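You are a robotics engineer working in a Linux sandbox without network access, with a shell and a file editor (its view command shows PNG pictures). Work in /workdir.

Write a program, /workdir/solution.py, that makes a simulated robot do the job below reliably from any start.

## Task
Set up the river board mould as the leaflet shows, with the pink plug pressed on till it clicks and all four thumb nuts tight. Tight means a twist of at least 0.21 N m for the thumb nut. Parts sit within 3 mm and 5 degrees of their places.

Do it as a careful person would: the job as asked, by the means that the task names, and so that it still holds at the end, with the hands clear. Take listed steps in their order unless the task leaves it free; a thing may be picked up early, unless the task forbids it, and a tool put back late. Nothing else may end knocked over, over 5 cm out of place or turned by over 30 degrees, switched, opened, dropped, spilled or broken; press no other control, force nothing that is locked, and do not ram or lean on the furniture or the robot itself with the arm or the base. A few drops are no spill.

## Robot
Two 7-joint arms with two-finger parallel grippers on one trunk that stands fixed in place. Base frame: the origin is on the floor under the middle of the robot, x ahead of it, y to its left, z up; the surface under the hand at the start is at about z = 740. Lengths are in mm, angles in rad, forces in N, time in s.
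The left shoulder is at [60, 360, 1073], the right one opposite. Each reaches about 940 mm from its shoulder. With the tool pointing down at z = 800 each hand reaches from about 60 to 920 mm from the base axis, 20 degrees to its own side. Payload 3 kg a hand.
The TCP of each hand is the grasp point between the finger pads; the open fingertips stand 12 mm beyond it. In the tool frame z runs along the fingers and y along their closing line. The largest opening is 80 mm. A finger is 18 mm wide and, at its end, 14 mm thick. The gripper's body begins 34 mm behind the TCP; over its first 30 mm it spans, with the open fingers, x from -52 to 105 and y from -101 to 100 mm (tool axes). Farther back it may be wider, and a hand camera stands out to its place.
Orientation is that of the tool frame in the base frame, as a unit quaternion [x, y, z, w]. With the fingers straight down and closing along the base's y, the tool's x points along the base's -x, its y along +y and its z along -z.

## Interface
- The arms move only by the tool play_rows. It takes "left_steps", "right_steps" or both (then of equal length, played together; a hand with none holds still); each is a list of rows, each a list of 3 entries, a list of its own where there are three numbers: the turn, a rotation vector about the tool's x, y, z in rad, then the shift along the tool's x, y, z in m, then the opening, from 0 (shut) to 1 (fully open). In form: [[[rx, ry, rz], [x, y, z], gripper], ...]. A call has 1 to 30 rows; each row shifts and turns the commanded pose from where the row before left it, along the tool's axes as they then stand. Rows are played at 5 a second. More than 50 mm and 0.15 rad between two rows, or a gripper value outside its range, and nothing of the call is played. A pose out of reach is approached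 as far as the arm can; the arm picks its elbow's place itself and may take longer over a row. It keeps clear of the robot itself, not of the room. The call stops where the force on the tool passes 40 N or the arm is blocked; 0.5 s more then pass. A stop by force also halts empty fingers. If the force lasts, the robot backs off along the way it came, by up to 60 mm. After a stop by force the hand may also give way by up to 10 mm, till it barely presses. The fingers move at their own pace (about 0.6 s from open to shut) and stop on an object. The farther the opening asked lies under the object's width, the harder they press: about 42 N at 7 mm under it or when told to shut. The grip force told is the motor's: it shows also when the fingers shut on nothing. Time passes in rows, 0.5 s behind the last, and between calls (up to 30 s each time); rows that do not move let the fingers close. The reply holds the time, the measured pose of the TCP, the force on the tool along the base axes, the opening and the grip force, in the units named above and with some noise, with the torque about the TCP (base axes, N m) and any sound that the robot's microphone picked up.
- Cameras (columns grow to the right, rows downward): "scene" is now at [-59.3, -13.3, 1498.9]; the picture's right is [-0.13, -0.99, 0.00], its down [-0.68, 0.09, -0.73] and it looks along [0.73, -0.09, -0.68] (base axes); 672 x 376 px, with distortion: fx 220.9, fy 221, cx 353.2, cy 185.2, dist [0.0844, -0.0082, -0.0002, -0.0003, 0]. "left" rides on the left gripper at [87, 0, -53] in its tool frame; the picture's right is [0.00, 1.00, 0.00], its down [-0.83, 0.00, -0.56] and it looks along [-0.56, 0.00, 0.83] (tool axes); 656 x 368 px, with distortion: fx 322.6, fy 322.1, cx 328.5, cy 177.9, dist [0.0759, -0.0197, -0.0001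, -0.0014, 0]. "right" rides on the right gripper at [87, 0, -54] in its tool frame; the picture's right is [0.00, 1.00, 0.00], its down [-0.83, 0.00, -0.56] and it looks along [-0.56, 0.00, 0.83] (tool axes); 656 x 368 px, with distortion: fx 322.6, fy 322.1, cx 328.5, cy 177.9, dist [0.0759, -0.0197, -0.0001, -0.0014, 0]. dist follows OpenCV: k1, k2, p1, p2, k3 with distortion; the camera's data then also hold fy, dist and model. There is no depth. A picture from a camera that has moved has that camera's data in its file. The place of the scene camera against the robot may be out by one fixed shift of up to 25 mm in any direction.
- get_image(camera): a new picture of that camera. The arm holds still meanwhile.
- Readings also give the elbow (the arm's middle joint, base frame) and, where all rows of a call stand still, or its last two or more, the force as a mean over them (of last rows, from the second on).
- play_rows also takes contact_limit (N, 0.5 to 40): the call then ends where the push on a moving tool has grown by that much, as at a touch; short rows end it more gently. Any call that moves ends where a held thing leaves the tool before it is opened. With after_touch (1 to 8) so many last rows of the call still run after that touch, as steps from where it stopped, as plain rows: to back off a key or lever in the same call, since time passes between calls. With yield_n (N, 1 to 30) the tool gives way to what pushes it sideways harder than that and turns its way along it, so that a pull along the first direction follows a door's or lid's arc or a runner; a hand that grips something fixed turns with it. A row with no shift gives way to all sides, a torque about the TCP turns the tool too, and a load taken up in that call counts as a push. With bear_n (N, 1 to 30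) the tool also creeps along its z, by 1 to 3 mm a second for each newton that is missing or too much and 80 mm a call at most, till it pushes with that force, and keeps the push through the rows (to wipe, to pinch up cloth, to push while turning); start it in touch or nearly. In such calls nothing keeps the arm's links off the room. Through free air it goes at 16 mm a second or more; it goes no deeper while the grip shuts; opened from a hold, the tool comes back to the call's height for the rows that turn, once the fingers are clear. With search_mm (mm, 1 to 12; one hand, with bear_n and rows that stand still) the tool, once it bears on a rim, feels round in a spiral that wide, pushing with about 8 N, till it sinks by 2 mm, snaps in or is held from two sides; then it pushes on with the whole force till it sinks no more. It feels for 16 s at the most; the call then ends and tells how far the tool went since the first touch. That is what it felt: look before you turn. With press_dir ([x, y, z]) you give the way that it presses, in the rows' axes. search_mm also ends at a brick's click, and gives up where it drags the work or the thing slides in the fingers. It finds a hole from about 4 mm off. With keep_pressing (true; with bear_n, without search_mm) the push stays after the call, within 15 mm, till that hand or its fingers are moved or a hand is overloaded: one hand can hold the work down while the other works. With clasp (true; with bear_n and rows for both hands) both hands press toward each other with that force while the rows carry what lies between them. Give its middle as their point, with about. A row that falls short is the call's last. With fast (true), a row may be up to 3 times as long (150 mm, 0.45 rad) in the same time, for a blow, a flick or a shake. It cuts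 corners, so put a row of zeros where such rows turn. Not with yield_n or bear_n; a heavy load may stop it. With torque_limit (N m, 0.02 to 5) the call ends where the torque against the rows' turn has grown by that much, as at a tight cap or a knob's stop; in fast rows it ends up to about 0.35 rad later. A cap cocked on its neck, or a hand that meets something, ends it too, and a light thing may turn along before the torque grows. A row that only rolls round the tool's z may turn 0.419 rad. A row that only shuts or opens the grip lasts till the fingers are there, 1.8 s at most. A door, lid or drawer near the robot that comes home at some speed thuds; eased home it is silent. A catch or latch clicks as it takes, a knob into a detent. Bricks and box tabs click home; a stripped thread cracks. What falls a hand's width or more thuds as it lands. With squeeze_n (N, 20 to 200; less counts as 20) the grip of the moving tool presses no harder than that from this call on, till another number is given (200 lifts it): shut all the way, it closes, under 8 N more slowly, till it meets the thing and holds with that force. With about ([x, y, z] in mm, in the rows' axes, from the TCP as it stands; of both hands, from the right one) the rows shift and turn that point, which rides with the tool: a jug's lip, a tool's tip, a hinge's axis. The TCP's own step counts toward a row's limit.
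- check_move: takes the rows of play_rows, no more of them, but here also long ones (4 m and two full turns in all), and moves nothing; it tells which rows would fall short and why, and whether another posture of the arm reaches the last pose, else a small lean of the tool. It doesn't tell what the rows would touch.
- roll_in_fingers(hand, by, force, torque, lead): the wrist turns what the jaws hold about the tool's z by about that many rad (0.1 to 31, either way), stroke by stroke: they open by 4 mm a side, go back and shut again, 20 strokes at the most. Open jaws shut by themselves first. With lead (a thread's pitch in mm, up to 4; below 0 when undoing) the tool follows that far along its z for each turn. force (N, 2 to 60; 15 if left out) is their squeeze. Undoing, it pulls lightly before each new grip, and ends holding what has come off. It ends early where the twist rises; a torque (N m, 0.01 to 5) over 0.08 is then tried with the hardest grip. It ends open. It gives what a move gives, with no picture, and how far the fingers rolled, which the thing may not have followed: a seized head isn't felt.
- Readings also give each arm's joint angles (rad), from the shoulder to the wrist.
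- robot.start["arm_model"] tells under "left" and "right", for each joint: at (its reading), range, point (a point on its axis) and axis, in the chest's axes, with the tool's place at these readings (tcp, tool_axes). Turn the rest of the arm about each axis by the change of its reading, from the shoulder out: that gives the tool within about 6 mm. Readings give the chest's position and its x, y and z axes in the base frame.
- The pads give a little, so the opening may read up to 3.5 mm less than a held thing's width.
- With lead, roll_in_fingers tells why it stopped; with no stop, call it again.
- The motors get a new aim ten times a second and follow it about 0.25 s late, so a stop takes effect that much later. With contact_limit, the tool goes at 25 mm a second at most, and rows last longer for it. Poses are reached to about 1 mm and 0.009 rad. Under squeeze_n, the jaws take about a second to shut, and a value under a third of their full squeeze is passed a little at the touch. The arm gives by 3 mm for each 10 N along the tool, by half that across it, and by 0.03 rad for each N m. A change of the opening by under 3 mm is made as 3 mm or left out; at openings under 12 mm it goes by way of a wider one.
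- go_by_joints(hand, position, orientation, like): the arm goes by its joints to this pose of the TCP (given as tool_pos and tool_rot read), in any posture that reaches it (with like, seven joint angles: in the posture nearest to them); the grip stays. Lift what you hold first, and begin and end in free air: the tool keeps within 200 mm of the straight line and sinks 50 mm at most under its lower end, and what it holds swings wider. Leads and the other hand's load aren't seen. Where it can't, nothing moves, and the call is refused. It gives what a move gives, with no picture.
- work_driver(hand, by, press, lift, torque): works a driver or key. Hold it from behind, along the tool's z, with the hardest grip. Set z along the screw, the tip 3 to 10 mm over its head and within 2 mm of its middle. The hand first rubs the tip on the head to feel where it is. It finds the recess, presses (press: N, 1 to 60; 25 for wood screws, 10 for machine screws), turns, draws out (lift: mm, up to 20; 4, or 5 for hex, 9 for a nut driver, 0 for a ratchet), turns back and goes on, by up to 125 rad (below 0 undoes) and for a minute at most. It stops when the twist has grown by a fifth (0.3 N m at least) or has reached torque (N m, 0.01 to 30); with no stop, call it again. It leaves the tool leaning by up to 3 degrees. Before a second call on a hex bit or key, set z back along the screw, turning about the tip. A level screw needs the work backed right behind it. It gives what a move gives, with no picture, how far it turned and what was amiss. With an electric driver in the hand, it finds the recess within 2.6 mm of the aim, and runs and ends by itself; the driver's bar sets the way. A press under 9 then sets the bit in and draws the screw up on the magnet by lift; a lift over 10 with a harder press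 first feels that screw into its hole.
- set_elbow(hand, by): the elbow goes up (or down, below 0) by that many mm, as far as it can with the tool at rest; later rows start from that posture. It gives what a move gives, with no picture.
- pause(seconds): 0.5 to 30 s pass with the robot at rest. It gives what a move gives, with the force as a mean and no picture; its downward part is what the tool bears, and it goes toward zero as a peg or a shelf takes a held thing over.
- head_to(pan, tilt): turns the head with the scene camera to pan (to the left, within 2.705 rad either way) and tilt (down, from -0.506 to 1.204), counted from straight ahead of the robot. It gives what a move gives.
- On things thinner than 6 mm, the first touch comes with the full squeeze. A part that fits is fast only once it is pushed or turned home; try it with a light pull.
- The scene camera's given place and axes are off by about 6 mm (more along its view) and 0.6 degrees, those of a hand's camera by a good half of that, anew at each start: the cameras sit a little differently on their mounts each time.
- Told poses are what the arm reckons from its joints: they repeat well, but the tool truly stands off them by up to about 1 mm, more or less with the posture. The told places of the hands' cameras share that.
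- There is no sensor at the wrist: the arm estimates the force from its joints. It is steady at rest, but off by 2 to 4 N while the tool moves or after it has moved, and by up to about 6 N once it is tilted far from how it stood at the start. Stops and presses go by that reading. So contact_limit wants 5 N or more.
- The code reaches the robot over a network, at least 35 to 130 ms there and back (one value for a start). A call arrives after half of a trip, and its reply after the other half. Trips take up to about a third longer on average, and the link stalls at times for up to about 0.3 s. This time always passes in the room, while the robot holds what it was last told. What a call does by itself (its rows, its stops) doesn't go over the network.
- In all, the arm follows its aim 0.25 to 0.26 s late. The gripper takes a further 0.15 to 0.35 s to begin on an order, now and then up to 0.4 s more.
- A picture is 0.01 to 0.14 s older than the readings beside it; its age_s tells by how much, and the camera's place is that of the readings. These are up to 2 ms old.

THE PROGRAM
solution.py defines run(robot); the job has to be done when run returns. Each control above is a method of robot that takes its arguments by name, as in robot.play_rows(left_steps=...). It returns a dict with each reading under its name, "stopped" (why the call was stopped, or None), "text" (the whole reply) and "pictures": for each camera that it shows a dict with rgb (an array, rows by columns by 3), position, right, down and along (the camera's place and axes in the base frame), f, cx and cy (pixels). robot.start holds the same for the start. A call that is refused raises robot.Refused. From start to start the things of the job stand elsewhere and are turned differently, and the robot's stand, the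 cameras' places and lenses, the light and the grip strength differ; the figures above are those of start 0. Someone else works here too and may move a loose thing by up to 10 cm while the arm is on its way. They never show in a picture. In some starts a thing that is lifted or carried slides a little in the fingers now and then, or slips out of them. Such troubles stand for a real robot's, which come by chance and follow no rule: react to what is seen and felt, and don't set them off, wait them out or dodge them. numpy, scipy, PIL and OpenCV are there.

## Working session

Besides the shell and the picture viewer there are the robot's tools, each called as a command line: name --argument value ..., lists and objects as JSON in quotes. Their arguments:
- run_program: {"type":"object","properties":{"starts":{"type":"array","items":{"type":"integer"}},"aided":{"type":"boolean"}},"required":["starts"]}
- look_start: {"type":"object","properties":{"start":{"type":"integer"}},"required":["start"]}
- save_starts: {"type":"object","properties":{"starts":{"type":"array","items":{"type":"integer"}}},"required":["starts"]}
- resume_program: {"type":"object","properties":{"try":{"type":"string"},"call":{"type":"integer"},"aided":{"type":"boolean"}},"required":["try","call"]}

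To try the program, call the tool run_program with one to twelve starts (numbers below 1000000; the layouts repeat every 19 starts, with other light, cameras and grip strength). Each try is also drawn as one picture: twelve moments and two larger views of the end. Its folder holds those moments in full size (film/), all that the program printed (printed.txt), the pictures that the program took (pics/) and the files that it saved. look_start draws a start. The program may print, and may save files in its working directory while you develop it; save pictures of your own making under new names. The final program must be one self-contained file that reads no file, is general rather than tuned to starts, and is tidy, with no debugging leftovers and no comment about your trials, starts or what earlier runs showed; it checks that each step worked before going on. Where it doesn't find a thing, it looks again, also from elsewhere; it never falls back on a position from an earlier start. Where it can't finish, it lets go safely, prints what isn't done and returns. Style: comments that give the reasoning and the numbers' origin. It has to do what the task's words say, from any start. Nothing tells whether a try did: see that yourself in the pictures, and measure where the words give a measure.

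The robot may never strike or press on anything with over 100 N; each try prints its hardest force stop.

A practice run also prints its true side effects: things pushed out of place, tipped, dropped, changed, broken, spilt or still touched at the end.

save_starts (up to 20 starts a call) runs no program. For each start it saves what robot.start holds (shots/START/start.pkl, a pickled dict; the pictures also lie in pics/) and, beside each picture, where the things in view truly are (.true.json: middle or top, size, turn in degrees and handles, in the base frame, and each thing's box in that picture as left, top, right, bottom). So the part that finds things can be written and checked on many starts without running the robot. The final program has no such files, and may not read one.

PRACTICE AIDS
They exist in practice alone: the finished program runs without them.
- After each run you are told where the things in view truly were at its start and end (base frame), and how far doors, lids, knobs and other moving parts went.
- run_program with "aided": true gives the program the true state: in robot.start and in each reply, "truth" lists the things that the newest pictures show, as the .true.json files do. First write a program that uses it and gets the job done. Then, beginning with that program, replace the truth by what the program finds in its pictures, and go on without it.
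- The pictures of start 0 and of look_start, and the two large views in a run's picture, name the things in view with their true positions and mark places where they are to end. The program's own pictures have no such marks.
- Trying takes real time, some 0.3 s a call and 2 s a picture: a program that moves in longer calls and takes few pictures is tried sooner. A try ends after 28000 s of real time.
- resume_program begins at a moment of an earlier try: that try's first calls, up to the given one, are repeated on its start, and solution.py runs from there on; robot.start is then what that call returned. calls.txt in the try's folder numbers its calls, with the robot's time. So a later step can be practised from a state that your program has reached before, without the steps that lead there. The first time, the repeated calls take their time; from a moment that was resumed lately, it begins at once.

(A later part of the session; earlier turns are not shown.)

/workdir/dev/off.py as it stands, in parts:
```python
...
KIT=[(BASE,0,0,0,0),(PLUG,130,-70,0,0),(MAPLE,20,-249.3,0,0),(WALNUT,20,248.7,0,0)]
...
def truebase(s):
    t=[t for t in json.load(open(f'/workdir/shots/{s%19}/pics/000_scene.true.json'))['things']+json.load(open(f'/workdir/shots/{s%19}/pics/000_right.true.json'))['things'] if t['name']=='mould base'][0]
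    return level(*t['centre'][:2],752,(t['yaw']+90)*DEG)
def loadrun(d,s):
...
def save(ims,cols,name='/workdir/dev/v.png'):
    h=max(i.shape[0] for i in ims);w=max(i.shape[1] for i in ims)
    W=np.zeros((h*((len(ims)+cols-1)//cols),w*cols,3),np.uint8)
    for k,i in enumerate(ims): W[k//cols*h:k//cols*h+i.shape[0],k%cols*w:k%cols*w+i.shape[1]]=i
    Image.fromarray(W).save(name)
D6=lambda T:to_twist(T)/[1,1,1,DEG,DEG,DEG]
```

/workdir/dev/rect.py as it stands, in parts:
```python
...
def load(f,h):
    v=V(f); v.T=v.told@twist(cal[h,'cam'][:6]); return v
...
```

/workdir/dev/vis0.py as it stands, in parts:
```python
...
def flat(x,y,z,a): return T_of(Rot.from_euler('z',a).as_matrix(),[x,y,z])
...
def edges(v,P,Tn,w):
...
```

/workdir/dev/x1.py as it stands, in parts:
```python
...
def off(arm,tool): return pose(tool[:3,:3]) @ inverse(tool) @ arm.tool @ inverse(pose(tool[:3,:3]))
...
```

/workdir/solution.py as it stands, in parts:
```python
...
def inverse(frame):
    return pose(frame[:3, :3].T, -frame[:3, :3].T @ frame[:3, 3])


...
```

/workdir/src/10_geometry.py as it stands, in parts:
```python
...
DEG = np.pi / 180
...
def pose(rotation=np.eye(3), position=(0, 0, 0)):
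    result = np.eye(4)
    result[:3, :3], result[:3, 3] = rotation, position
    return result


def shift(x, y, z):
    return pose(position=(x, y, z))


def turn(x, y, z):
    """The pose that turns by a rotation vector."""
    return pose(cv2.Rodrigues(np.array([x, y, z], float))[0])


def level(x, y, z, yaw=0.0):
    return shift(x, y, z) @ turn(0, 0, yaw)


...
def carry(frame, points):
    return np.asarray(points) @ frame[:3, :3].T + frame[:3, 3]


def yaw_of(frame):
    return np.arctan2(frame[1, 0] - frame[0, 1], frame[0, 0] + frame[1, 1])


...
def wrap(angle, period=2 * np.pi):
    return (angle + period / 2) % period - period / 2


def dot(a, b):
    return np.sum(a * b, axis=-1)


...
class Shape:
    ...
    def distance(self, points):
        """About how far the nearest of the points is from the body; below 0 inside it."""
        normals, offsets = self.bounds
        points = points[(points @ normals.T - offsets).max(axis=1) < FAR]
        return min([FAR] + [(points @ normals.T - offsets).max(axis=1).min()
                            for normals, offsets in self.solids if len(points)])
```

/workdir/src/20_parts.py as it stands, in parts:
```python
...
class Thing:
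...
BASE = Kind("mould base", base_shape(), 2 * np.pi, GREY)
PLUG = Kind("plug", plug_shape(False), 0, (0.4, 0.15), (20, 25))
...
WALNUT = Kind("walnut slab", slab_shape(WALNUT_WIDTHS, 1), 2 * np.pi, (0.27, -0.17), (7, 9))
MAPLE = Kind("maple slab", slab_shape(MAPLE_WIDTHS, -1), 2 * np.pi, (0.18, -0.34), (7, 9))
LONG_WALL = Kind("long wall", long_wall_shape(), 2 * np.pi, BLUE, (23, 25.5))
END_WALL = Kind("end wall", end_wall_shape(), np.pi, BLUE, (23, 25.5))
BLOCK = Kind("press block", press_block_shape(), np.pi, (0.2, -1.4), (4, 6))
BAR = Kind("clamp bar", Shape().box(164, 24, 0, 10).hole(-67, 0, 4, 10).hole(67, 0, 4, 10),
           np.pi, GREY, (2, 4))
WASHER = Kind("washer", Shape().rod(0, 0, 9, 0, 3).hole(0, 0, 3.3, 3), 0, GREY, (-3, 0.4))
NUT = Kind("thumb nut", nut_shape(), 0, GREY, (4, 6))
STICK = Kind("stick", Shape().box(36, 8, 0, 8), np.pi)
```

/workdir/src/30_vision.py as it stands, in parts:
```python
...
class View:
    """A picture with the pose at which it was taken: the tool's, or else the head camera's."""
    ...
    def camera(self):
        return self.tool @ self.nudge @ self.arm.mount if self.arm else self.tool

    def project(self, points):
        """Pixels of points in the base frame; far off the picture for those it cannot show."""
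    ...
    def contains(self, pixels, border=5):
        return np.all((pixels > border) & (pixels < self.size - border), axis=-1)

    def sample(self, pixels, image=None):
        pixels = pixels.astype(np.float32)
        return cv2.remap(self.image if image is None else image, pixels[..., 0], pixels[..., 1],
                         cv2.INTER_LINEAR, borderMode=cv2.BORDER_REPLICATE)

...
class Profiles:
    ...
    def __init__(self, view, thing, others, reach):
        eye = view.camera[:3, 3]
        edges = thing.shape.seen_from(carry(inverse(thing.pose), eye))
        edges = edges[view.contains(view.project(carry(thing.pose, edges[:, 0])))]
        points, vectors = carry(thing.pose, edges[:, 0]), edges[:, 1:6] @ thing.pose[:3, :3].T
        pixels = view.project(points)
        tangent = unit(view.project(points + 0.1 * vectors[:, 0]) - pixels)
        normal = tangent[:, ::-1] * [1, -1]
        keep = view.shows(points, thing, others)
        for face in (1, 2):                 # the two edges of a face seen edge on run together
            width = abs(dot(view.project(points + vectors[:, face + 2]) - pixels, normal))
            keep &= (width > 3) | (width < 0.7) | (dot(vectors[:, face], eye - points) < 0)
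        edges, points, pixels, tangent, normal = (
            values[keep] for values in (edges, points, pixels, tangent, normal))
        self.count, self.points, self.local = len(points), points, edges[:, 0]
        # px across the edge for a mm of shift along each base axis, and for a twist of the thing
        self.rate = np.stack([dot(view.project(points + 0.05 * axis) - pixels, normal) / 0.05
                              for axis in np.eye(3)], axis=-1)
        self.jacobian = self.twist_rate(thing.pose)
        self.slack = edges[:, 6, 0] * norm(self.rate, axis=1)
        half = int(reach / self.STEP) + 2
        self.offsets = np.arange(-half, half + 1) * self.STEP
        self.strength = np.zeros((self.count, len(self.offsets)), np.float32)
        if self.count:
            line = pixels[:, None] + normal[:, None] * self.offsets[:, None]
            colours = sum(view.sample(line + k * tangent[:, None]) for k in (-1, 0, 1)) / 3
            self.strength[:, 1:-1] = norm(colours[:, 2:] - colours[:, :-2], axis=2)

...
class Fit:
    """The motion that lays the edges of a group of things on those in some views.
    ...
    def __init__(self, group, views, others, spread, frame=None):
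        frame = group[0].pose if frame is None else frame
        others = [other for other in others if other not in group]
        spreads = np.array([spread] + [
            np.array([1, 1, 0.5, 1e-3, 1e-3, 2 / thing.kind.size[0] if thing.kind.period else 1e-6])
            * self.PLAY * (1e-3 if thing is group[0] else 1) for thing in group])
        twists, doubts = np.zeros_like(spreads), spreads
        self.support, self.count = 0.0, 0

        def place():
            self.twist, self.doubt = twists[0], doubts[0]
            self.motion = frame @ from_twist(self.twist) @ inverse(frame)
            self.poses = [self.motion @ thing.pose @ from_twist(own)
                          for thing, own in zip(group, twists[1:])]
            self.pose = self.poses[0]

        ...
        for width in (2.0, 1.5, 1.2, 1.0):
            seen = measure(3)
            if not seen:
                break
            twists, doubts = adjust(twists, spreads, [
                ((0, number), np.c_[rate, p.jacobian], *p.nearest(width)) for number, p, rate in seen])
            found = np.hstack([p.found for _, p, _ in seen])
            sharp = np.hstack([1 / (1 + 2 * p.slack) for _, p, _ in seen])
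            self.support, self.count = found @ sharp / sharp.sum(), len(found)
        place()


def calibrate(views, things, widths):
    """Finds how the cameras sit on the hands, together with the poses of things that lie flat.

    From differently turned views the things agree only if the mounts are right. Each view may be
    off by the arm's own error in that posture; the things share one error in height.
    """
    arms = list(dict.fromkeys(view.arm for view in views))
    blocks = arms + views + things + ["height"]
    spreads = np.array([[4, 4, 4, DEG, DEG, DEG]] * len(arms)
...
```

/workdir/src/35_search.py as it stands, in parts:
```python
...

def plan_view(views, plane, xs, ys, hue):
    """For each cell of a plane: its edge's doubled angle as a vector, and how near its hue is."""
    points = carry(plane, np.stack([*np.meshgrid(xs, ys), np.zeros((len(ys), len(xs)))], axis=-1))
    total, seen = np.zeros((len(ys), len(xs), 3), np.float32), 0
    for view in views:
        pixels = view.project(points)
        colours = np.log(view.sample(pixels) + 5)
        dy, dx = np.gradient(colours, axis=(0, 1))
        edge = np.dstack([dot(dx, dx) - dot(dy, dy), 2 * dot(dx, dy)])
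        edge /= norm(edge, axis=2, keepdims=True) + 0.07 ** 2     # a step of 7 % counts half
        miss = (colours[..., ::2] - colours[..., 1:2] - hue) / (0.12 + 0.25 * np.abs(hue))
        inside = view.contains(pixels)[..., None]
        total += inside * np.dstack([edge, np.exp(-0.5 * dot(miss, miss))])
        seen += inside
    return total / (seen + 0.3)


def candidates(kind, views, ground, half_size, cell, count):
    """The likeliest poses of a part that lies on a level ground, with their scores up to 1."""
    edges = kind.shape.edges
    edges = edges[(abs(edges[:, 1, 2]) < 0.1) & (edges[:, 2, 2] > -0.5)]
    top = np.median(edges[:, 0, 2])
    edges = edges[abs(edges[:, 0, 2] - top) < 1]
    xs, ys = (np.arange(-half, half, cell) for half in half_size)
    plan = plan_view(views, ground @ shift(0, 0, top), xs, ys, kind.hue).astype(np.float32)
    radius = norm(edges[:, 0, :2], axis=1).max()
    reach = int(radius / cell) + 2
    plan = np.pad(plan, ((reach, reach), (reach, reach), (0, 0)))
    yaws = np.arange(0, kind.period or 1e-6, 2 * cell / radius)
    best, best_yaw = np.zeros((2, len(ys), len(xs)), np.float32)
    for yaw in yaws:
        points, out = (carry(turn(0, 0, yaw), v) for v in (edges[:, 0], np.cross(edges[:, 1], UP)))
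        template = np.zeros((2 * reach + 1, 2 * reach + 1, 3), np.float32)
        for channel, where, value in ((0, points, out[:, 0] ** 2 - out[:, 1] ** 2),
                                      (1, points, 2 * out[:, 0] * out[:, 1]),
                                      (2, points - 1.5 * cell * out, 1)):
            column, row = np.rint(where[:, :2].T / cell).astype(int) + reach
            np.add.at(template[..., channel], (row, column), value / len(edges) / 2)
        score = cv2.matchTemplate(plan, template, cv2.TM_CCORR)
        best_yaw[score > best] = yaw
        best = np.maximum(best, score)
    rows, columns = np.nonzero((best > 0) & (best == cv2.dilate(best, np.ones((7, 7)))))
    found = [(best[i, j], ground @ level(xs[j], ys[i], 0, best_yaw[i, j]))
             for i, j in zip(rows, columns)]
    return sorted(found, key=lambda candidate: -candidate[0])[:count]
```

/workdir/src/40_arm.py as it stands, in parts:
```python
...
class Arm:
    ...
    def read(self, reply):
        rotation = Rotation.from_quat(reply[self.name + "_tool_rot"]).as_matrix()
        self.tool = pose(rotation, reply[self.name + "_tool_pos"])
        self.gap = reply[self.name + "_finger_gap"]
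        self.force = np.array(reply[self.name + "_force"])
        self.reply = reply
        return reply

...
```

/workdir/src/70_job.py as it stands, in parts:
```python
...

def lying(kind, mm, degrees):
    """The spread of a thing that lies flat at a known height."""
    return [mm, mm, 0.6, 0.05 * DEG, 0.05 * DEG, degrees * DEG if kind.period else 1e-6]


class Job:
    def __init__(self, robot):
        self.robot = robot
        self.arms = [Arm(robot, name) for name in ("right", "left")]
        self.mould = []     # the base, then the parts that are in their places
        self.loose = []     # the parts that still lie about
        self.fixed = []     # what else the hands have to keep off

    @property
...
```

```bash
cd /workdir && cat >> src/35_search.py <<'P'


def find(kind, count, views, mat, known):
    """Up to so many parts of a kind on the mat, beside the things that are known.

    Bars and washers may lie on sticks. A part counts only if its whole model fits the pictures.
    """
    found = []
    for height in (STICK.size[2], 0) if kind in (BAR, WASHER) else (0,):
        for _, frame in candidates(kind, views, mat @ shift(0, 0, height), (330, 620), 2, 40):
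            if len(found) == count:
                break
            thing = Thing(kind, frame)
            if any(other.distance(kind.shape, frame) < -3 for other in known + found):
                continue
            flips = [frame, frame @ turn(0, 0, np.pi)] if kind.period > np.pi else [frame]
            fit = max((Fit([Thing(kind, flip)], views, known + found, lying(kind, 1.5, 1, 1.5))
                       for flip in flips), key=lambda fit: fit.support)
            print(kind.name, height, round(_,2), round(fit.support,2), fit.count, D6(inverse(mat)@fit.pose))
            if fit.support > 0.7:
                found.append(Thing(kind, fit.pose))
    return found
P
python3 - <<'P'
s=open('/workdir/src/70_job.py').read()
i=s.index('def lying'); j=s.index('class Job')
s=s[:i]+s[j:]
open('/workdir/src/70_job.py','w').write(s)
s=open('/workdir/src/30_vision.py').read()
s=s.replace('def calibrate(','''def lying(kind, mm, degrees, height=0.6):
    """The spread of a thing that lies flat."""
    return [mm, mm, height, 0.05 * DEG, 0.05 * DEG, degrees * DEG if kind.period else 1e-6]


def calibrate(''')
open('/workdir/src/30_vision.py','w').write(s)
P
cat > dev/t7.py <<'P'
exec(open('/workdir/dev/off.py').read())
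for s in map(int,sys.argv[1:]):
    arms,views=loadrun(f'runs/007_start{s}',s); B=truebase(s); t=time.time()
    st=pickle.load(open(f'shots/{s}/start.pkl','rb'))
    rough=candidates(BASE,[View(None,st['pictures']['scene'])],shift(600,0,740),(450,650),4,1)[0][1]
    cs=[candidates(BASE,views[:1],shift(*rough[:2,3],z),(220,220),2.5,1)[0] for z in range(715,770,8)]
    sc,f=max(cs,key=lambda c:c[0]); f=f@turn(0,0,wrap(yaw_of(f),np.pi)-yaw_of(f))
    print(s,len(views),['%.2f'%c[0] for c in cs],D6(inverse(B)@f),'%.0fs'%(time.time()-t))
    base=Thing(BASE,f); calibrate(views,[base],(5,4,2,1.5))
    print(D6(inverse(B)@base.pose),[ '%.3f'%Fit([Thing(BASE,base.pose@turn(0,0,a))],views,[],lying(BASE,.1,.01,.1)).support for a in(0,np.pi)],'%.0fs'%(time.time()-t))
    known=[base]
    for k,n in((LONG_WALL,2),(MAPLE,1),(WALNUT,1),(END_WALL,2),(BLOCK,2),(BAR,2),(PLUG,1),(NUT,4),(WASHER,4)):
        known+=find(k,n,views,base.pose,known)
    print(len(known),'%.0fs'%(time.time()-t))
P
python3 dev/t7.py 1
```

```text
1 9 ['0.55', '0.55', '0.55', '0.59', '0.69', '0.73', '0.66'] [-2.04 -6.66  3.    0.    0.    0.7 ] 20s
[ 1.01 -0.35  2.84 -0.   -0.    0.23] ['0.949', '0.932'] 23s
long wall 0 0.82 0.99 1375 [ 45.14 186.26   0.47   0.01  -0.   179.94]
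long wall 0 0.81 0.97 1400 [  45.15 -186.51    0.58   -0.01   -0.02   -0.03]
maple slab 0 0.85 0.95 843 [  19.96 -249.74    0.39   -0.02   -0.04   -0.09]
walnut slab 0 0.81 0.97 823 [ 19.93 249.08   0.42   0.     0.    -0.12]
end wall 0 0.87 0.93 582 [114.98 315.5    0.17  -0.01  -0.     0.06]
end wall 0 0.84 0.91 476 [ 115.05 -315.56    0.81   -0.01    0.      0.16]
press block 0 0.82 0.96 326 [-35.11 315.3   -0.03  -0.     0.    -0.05]
press block 0 0.79 0.98 381 [ -35.09 -315.61    0.74   -0.      0.     -0.06]
clamp bar 8.0 0.87 0.95 654 [ 89.84 370.57   8.08   0.    -0.01   0.2 ]
clamp bar 8.0 0.87 0.96 593 [  89.95 -370.85    8.81    0.      0.02    0.02]
plug 0 0.9 0.98 369 [130.15 -70.08   0.33   0.    -0.     0.  ]
thumb nut 0 0.76 0.94 232 [ -15.09 -431.86    0.99   -0.      0.      0.  ]
thumb nut 0 0.73 0.89 255 [ -38.14 -372.75    0.96    0.     -0.      0.  ]
thumb nut 0 0.71 0.95 295 [-38.1  372.37   0.35  -0.    -0.    -0.  ]
thumb nut 0 0.68 0.97 234 [-15.12 431.53  -0.54  -0.     0.     0.  ]
washer 8.0 0.79 0.98 136 [ 55.04 428.34   7.91   0.     0.    -0.  ]
washer 8.0 0.74 0.96 141 [120.03 428.31   8.    -0.     0.     0.  ]
washer 8.0 0.72 0.96 138 [  54.72 -428.79    9.62    0.     -0.     -0.  ]
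washer 8.0 0.71 0.92 103 [ 119.71 -428.78    9.74    0.      0.      0.  ]
20 63s
```

```bash
cd /workdir && sed -i 's/^            print(kind.name, height.*/            TRIED.append((kind, height, _, fit))/' src/35_search.py && sed -i 's/(330, 620), 2, 40)/(330, 620), 2, 14)/' src/35_search.py && cat > dev/t7.py <<'P'
exec(open('/workdir/dev/off.py').read())
cv2.setNumThreads(1)
for s in map(int,sys.argv[1:]):
    arms,views=loadrun(f'runs/007_start{s}',s); B=truebase(s); t=time.time()
    st=pickle.load(open(f'shots/{s}/start.pkl','rb'))
    rough=candidates(BASE,[View(None,st['pictures']['scene'])],shift(600,0,740),(450,650),4,1)[0][1]
    cs=[candidates(BASE,views[:1],shift(*rough[:2,3],z),(90,90),3,1)[0] for z in range(716,770,8)]
    sc,f=max(cs,key=lambda c:c[0]); f=f@turn(0,0,wrap(yaw_of(f),np.pi)-yaw_of(f))
    base=Thing(BASE,f); calibrate(views,[base],(5,4,2,1.5))
    print(s,'%.2f'%sc,D6(inverse(B)@f),D6(inverse(B)@base.pose),[ '%.3f'%Fit([Thing(BASE,base.pose@turn(0,0,a))],views,[],lying(BASE,.1,.01,.1)).support for a in(0,np.pi)],'%.0fs'%(time.time()-t))
    known=[base]; out=''
    for k,n in((LONG_WALL,2),(MAPLE,1),(WALNUT,1),(END_WALL,2),(BLOCK,2),(BAR,2),(PLUG,1),(NUT,4),(WASHER,4)):
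        TRIED=[]; f=find(k,n+1,views,base.pose,known); known+=f[:n]
        tr=[];fa=[]
        for _,h,sc,fit in TRIED:
            p=(inverse(base.pose)@fit.pose)[:3,3]
            (tr if any(kk[0] is k and norm(p-kk[1:4])<4 for kk in KIT) else fa).append((sc,fit.support))
        tr,fa=np.array(tr).reshape(-1,2),np.array(fa+[(0,0)])
        out+=f" {k.name[:6]} {len(tr)}:{tr.min(0)}/{fa.max(0)}"
    print(out.replace('0.','.'),'%.0fs'%(time.time()-t))
P
(OMP_NUM_THREADS=1 python3 dev/t7.py 1 2 3 4 > /tmp/a.txt &  OMP_NUM_THREADS=1 python3 dev/t7.py 6 8 12 15 > /tmp/b.txt; wait); cat /tmp/a.txt /tmp/b.txt
```

```text
1 0.36 [ -2.85 -45.31   4.     0.     0.     1.69] [  1.44 -50.49  -0.36  -0.     0.     0.48] ['0.352', '0.351'] 9s
6 0.30 [ 19.33 -66.37 -20.     0.     0.     1.92] [  9.36 -63.45 -43.03   0.    -0.     0.13] ['0.278', '0.276'] 12sTraceback (most recent call last):
  File "/workdir/dev/t7.py", line 19, in <module>
    out+=f" {k.name[:6]} {len(tr)}:{tr.min(0)}/{fa.max(0)}"
                                    ~~~~~~^^^
    return umr_minimum(a, axis, None, out, keepdims, initial, where)
ValueError: zero-size array to reduction operation minimum which has no identity
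Traceback (most recent call last):
  File "/workdir/dev/t7.py", line 19, in <module>
    out+=f" {k.name[:6]} {len(tr)}:{tr.min(0)}/{fa.max(0)}"
                                    ~~~~~~^^^
ValueError: zero-size array to reduction operation minimum which has no identity
```

```bash
cd /workdir && python3 - <<'P'
s=open('src/35_search.py').read()
s=s.replace('''    xs, ys = (np.arange(-half, half, cell) for half in half_size)
    plan = plan_view(views, ground @ shift(0, 0, top), xs, ys, kind.hue).astype(np.float32)
    radius = norm(edges[:, 0, :2], axis=1).max()
    reach = int(radius / cell) + 2
    plan = np.pad(plan, ((reach, reach), (reach, reach), (0, 0)))
''','''    radius = norm(edges[:, 0, :2], axis=1).max()
    reach = int(radius / cell) + 2
    xs, ys = (cell * np.arange(-half // cell - reach, half // cell + reach) for half in half_size)
    plan = plan_view(views, ground @ shift(0, 0, top), xs, ys, kind.hue).astype(np.float32)
    xs, ys = xs[reach:-reach], ys[reach:-reach]
''')
open('src/35_search.py','w').write(s)
P
(OMP_NUM_THREADS=1 python3 dev/t7.py 1 2 3 4 > /tmp/a.txt &  OMP_NUM_THREADS=1 python3 dev/t7.py 6 8 12 15 > /tmp/b.txt; wait); cat /tmp/a.txt /tmp/b.txt
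```

```text
1 0.72 [-3.64 -5.27  4.    0.    0.   -0.37] [ 1.02 -0.36  2.9  -0.   -0.    0.23] ['0.948', '0.931'] 8s
 long w 2:[.81 .97]/[.44 .49] maple  1:[.85 .95]/[.54 .66] walnut 1:[.81 .97]/[.42 .4 ] end wa 2:[.84 .91]/[0 0] press  2:[.79 .96]/[.39 .84] clamp  3:[.66 .89]/[0 0] plug 1:[.9  .97]/[.29 .76] thumb  4:[.68 .89]/[.65 .6 ] washer 4:[.7  .92]/[.56 .64] 56s
2 0.74 [-2.95 -3.05  4.    0.    0.    0.84] [ 0.2  -0.01  1.52  0.    0.    0.47] ['0.907', '0.893'] 8s
 long w 2:[.8  .97]/[.43 .43] maple  1:[.87 .92]/[.53 .67] walnut 1:[.81 .99]/[.41 .44] end wa 2:[.85 .91]/[0 0] press  2:[.79 .95]/[.38 .83] clamp  3:[.64 .73]/[.65 .57] plug 1:[.9  .94]/[.3  .71] thumb  4:[.66 .84]/[.64 .6 ] washer 4:[.66 .91]/[.54 .7 ] 49s
3 0.73 [-0.95 -1.05  4.    0.    0.    0.69] [ 0.19  0.46 -0.67 -0.    0.   -0.14] ['0.943', '0.926'] 8s
 long w 2:[.77 .97]/[.3  .31] maple  1:[.86 .94]/[.53 .68] walnut 1:[.83 .98]/[.45 .56] end wa 2:[.85 .95]/[0 0] press  2:[.8  .96]/[.39 .84] clamp  3:[.63 .96]/[0 0] plug 1:[.88 .98]/[.3  .69] thumb  4:[.71 .9 ]/[.65 .58] washer 4:[.65 .93]/[.54 .77] 52s
4 0.73 [1.14 3.96 4.   0.   0.   0.14] [ 0.94 -0.64 -1.28 -0.   -0.    0.16] ['0.918', '0.901'] 8s
 long w 2:[.77 .96]/[.44 .4 ] maple  1:[.85 .88]/[.5  .66] walnut 1:[.79 .98]/[.43 .44] end wa 2:[.84 .89]/[0 0] press  2:[.81 .96]/[.39 .89] clamp  2:[.86 .91]/[.65 .87] plug 1:[.9  .95]/[.28 .72] thumb  4:[.67 .86]/[.66 .61] washer 4:[.7 .9]/[.55 1.  ] 52s
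6 0.75 [ 1.07 -1.96  4.    0.    0.   -0.31] [-0.1  -0.25  1.37  0.    0.    0.45] ['0.956', '0.943'] 8s
 long w 2:[.79 .99]/[.31 .28] maple  1:[.86 .94]/[.57 .69] walnut 1:[.82 .98]/[.39 .49] end wa 2:[.86 .93]/[0 0] press  2:[.79 .96]/[.39 .84] clamp  3:[.63 .96]/[0 0] plug 1:[.91 .98]/[.35 .8 ] thumb  4:[.75 .9 ]/[.68 .58] washer 4:[.57 .94]/[.55 .76] 51s
8 0.74 [ 1.   -0.02 -4.    0.    0.   -1.  ] [ 0.44  0.85  1.98 -0.    0.   -0.27] ['0.947', '0.930'] 7s
 long w 2:[.78 .99]/[.43 .38] maple  1:[.86 .93]/[.58 .66] walnut 1:[.81 .98]/[.38 .44] end wa 2:[.85 .93]/[0 0] press  2:[.78 .95]/[.39 .85] clamp  3:[.63 .95]/[0 0] plug 1:[.89 .98]/[.28 .58] thumb  4:[.72 .88]/[.66 .58] washer 4:[.52 .91]/[.55 .74] 49s
12 0.73 [-6.1  -1.68  4.    0.    0.   -0.86] [ 0.37 -0.46 -1.87 -0.   -0.    0.3 ] ['0.948', '0.933'] 9s
 long w 2:[.76 .99]/[.4 .3] maple  1:[.85 .92]/[.56 .68] walnut 1:[.84 .99]/[.41 .54] end wa 2:[.85 .92]/[0 0] press  2:[.79 .96]/[.38 .87] clamp  3:[.61 .8 ]/[.62 .63] plug 1:[.92 .97]/[.27 .63] thumb  4:[.73 .88]/[.68 .6 ] washer 4:[.52 .94]/[.56 .7 ] 53s
15 0.74 [-5.   -8.   -4.    0.    0.   -0.16] [-0.82 -0.03  2.53 -0.    0.   -0.05] ['0.950', '0.932'] 9s
 long w 2:[.78 .98]/[.36 .33] maple  1:[.87 .94]/[.54 .64] walnut 1:[.83 .98]/[.39 .39] end wa 2:[.83 .93]/[0 0] press  2:[.8  .94]/[.38 .84] clamp  3:[.63 .93]/[0 0] plug 1:[.88 .98]/[.29 .88] thumb  4:[.71 .89]/[.65 .59] washer 4:[.63 .93]/[.55 .7 ] 50s
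```

```bash
cd /workdir && python3 - <<'P'
s=open('src/35_search.py').read()
i=s.index('def find(')
s=s[:i]+'''def find(kind, count, views, mat, known):
    """Up to so many parts of a kind on the mat, beside the things that are known.

    Bars and washers may lie on sticks. A part counts only if its whole model fits two views or
    more. Score and support add up to 1.5 or more for true parts, and to 1.3 at most for others.
    """
    def free(thing, others):
        return all(other.distance(kind.shape, thing.pose) > -1.5 for other in others)

    fits = []
    for height in (STICK.size[2], 0) if kind in (BAR, WASHER) else (0,):
        for score, frame in candidates(kind, views, mat @ shift(0, 0, height), SEARCH, 2, count + 8):
            if score > 0.45 and free(Thing(kind, frame), known):
                for flip in (0, np.pi) if kind.period > np.pi else (0,):
                    fit = Fit([Thing(kind, frame @ turn(0, 0, flip))], views, known,
                              lying(kind, 1.5, 1, 1.5))
                    TRIED.append((kind, height, score, fit))
                    fits.append((score + fit.support * (fit.views > 1), Thing(kind, fit.pose)))
    found = []
    for merit, thing in sorted(fits, key=lambda fit: -fit[0]):
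        if merit > 1.4 and len(found) < count and free(thing, known + found):
            found.append(thing)
    return found
'''
s=s.replace('def plan_view(','''SEARCH = (330, 620)                         # how far from the base parts are looked for, along x, y


def plan_view(''')
s=s.replace('''        inside = view.contains(pixels)[..., None]
        total += inside * np.dstack([edge, np.exp(-0.5 * dot(miss, miss))])
        seen += inside
    return total / (seen + 0.3)''','''        weight = (view.contains(pixels) * norm(points - view.camera[:3, 3], axis=2) ** -4)[..., None]
        total += weight * np.dstack([edge, np.exp(-0.5 * dot(miss, miss))])
        seen += weight
    return total / (seen + 1e-20)''')
open('src/35_search.py','w').write(s)
s=open('src/30_vision.py').read()
s=s.replace("self.support, self.count = 0.0, 0","self.support, self.count, self.views = 0.0, 0, 0")
s=s.replace("""            self.support, self.count = found @ sharp / sharp.sum(), len(found)
""","""            self.support, self.count = found @ sharp / sharp.sum(), len(found)
            self.views = len({p.view for _, p, _ in seen if p.count > 15})
""")
s=s.replace("self.count, self.points, self.local = len(points), points, edges[:, 0]","self.view, self.count, self.points, self.local = view, len(points), points, edges[:, 0]")
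open('src/30_vision.py','w').write(s)
s=open('dev/t7.py').read()
s=s.replace("        TRIED=[]; f=find(k,n+1,views,base.pose,known); known+=f[:n]","        if k is PLUG: calibrate(views,known,(2,1.5,1))\n        TRIED=[]; f=find(k,n+1,views,base.pose,known); known+=f[:n]")
s=s.replace("append((sc,fit.support))","append((sc,fit.support*(fit.views>1)))")
s=s.replace("""out+=f" {k.name[:6]} {len(tr)}:{tr.min(0)}/{fa.max(0)}\"""","""out+=f" {k.name[:5]} {len(f)}:{tr[np.argsort(-tr.sum(1))[n-1]]}/{fa[fa.sum(1).argmax()]}\"""")
s=s.replace("    print(s,'%.2f'%sc","    0 and print(s,'%.2f'%sc")
open('dev/t7.py','w').write(s)
P
(OMP_NUM_THREADS=1 python3 dev/t7.py 1 2 3 4 > /tmp/a.txt &  OMP_NUM_THREADS=1 python3 dev/t7.py 6 8 12 15 > /tmp/b.txt; wait); cat /tmp/a.txt /tmp/b.txt
```

```text
 long  2:[.88 .97]/[.72 .74] maple 1:[.92 .95]/[.92 .45] walnu 1:[.85 .97]/[.55 .41] end w 2:[.92 .91]/[0 0] press 2:[.87 .98]/[0 0] clamp 3:[.95 .94]/[.76 .66] plug 1:[.95 .97]/[0 0] thumb 4:[.75 .94]/[.61 .  ] washe 5:[.83 .96]/[.71 .71] 62s
 long  2:[.89 .97]/[.71 .72] maple 1:[.95 .92]/[.59 .42] walnu 1:[.86 .99]/[.69 .61] end w 2:[.93 .91]/[0 0] press 2:[.87 .97]/[0 0] clamp 3:[.94 .91]/[.75 .59] plug 1:[.95 .94]/[0 0] thumb 4:[.71 .95]/[.61 .  ] washe 4:[.77 .98]/[.66 .69] 74s
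 long  2:[.84 .99]/[.72 .71] maple 1:[.93 .94]/[.93 .49] walnu 1:[.88 .98]/[.48 .58] end w 2:[.92 .95]/[0 0] press 2:[.86 .97]/[0 0] clamp 3:[.93 .97]/[.77 .66] plug 1:[.93 .98]/[0 0] thumb 4:[.77 .9 ]/[.6  .57] washe 4:[.75 .94]/[.64 .72] 62s
 long  2:[.85 .96]/[.71 .71] maple 1:[.92 .88]/[.62 .41] walnu 1:[.83 .98]/[.66 .59] end w 2:[.92 .89]/[0 0] press 2:[.88 .96]/[0 0] clamp 3:[.94 .91]/[.73 .66] plug 1:[.94 .95]/[0 0] thumb 4:[.71 .95]/[.6 . ] washe 4:[.8  .92]/[.61 .76] 55s
 long  2:[.85 .99]/[.7  .73] maple 1:[.93 .94]/[.93 .46] walnu 1:[.88 .98]/[.73 .62] end w 2:[.93 .93]/[0 0] press 2:[.86 .98]/[0 0] clamp 3:[.93 .96]/[.8  .68] plug 1:[.95 .97]/[0 0] thumb 4:[.82 .9 ]/[.6 . ] washe 4:[.61 .99]/[.61 .77] 59sTraceback (most recent call last):
  File "/workdir/dev/t7.py", line 20, in <module>
    out+=f" {k.name[:5]} {len(f)}:{tr[np.argsort(-tr.sum(1))[n-1]]}/{fa[fa.sum(1).argmax()]}"
                                      ~~~~~~~~~~~~~~~~~~~~~~^^^^^
IndexError: index 3 is out of bounds for axis 0 with size 3
```

```bash
cd /workdir && cat > dev/t8.py <<'P'
exec(open('/workdir/dev/off.py').read())
ims=[]
for s in map(int,sys.argv[1:]):
    arms,views=loadrun(f'runs/007_start{s}',s); base=Thing(BASE,truebase(s)); calibrate(views,[base],(5,4,2,1.5))
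    things=[base]+[Thing(k[0],base.pose@level(*k[1:])) for k in KIT[1:]]; calibrate(views,things,(2,2,1.5))
    for t in things:
        if t.kind is WASHER:
            row=[]
            for v in views:
                c=v.project(t.pose[:3,3])
                if v.contains(c,-5):
                    xs=np.arange(-30,30,.4); P=carry(t.pose,np.stack([*np.meshgrid(xs,xs),np.full((150,150),3.)],-1)); im=v.sample(v.project(P)).astype(np.uint8)
                    cv2.putText(im,'%d'%norm(v.camera[:3,3]-t.pose[:3,3]),(2,12),0,.4,(255,255,0)); row.append(im)
            ims+=(row+[np.zeros((150,150,3),np.uint8)]*3)[:3]
            print(s,'%.2f'%candidates(WASHER,views,t.pose,(6,6),2,1)[0][0])
save(ims,12)
P
python3 dev/t8.py 8 6 12 | tr '\n' ' '
```

```text
8 0.61 8 0.79 8 0.87 8 0.84 6 0.65 6 0.84 6 0.81 6 0.83 12 0.60 12 0.81 12 0.85 12 0.86 
```

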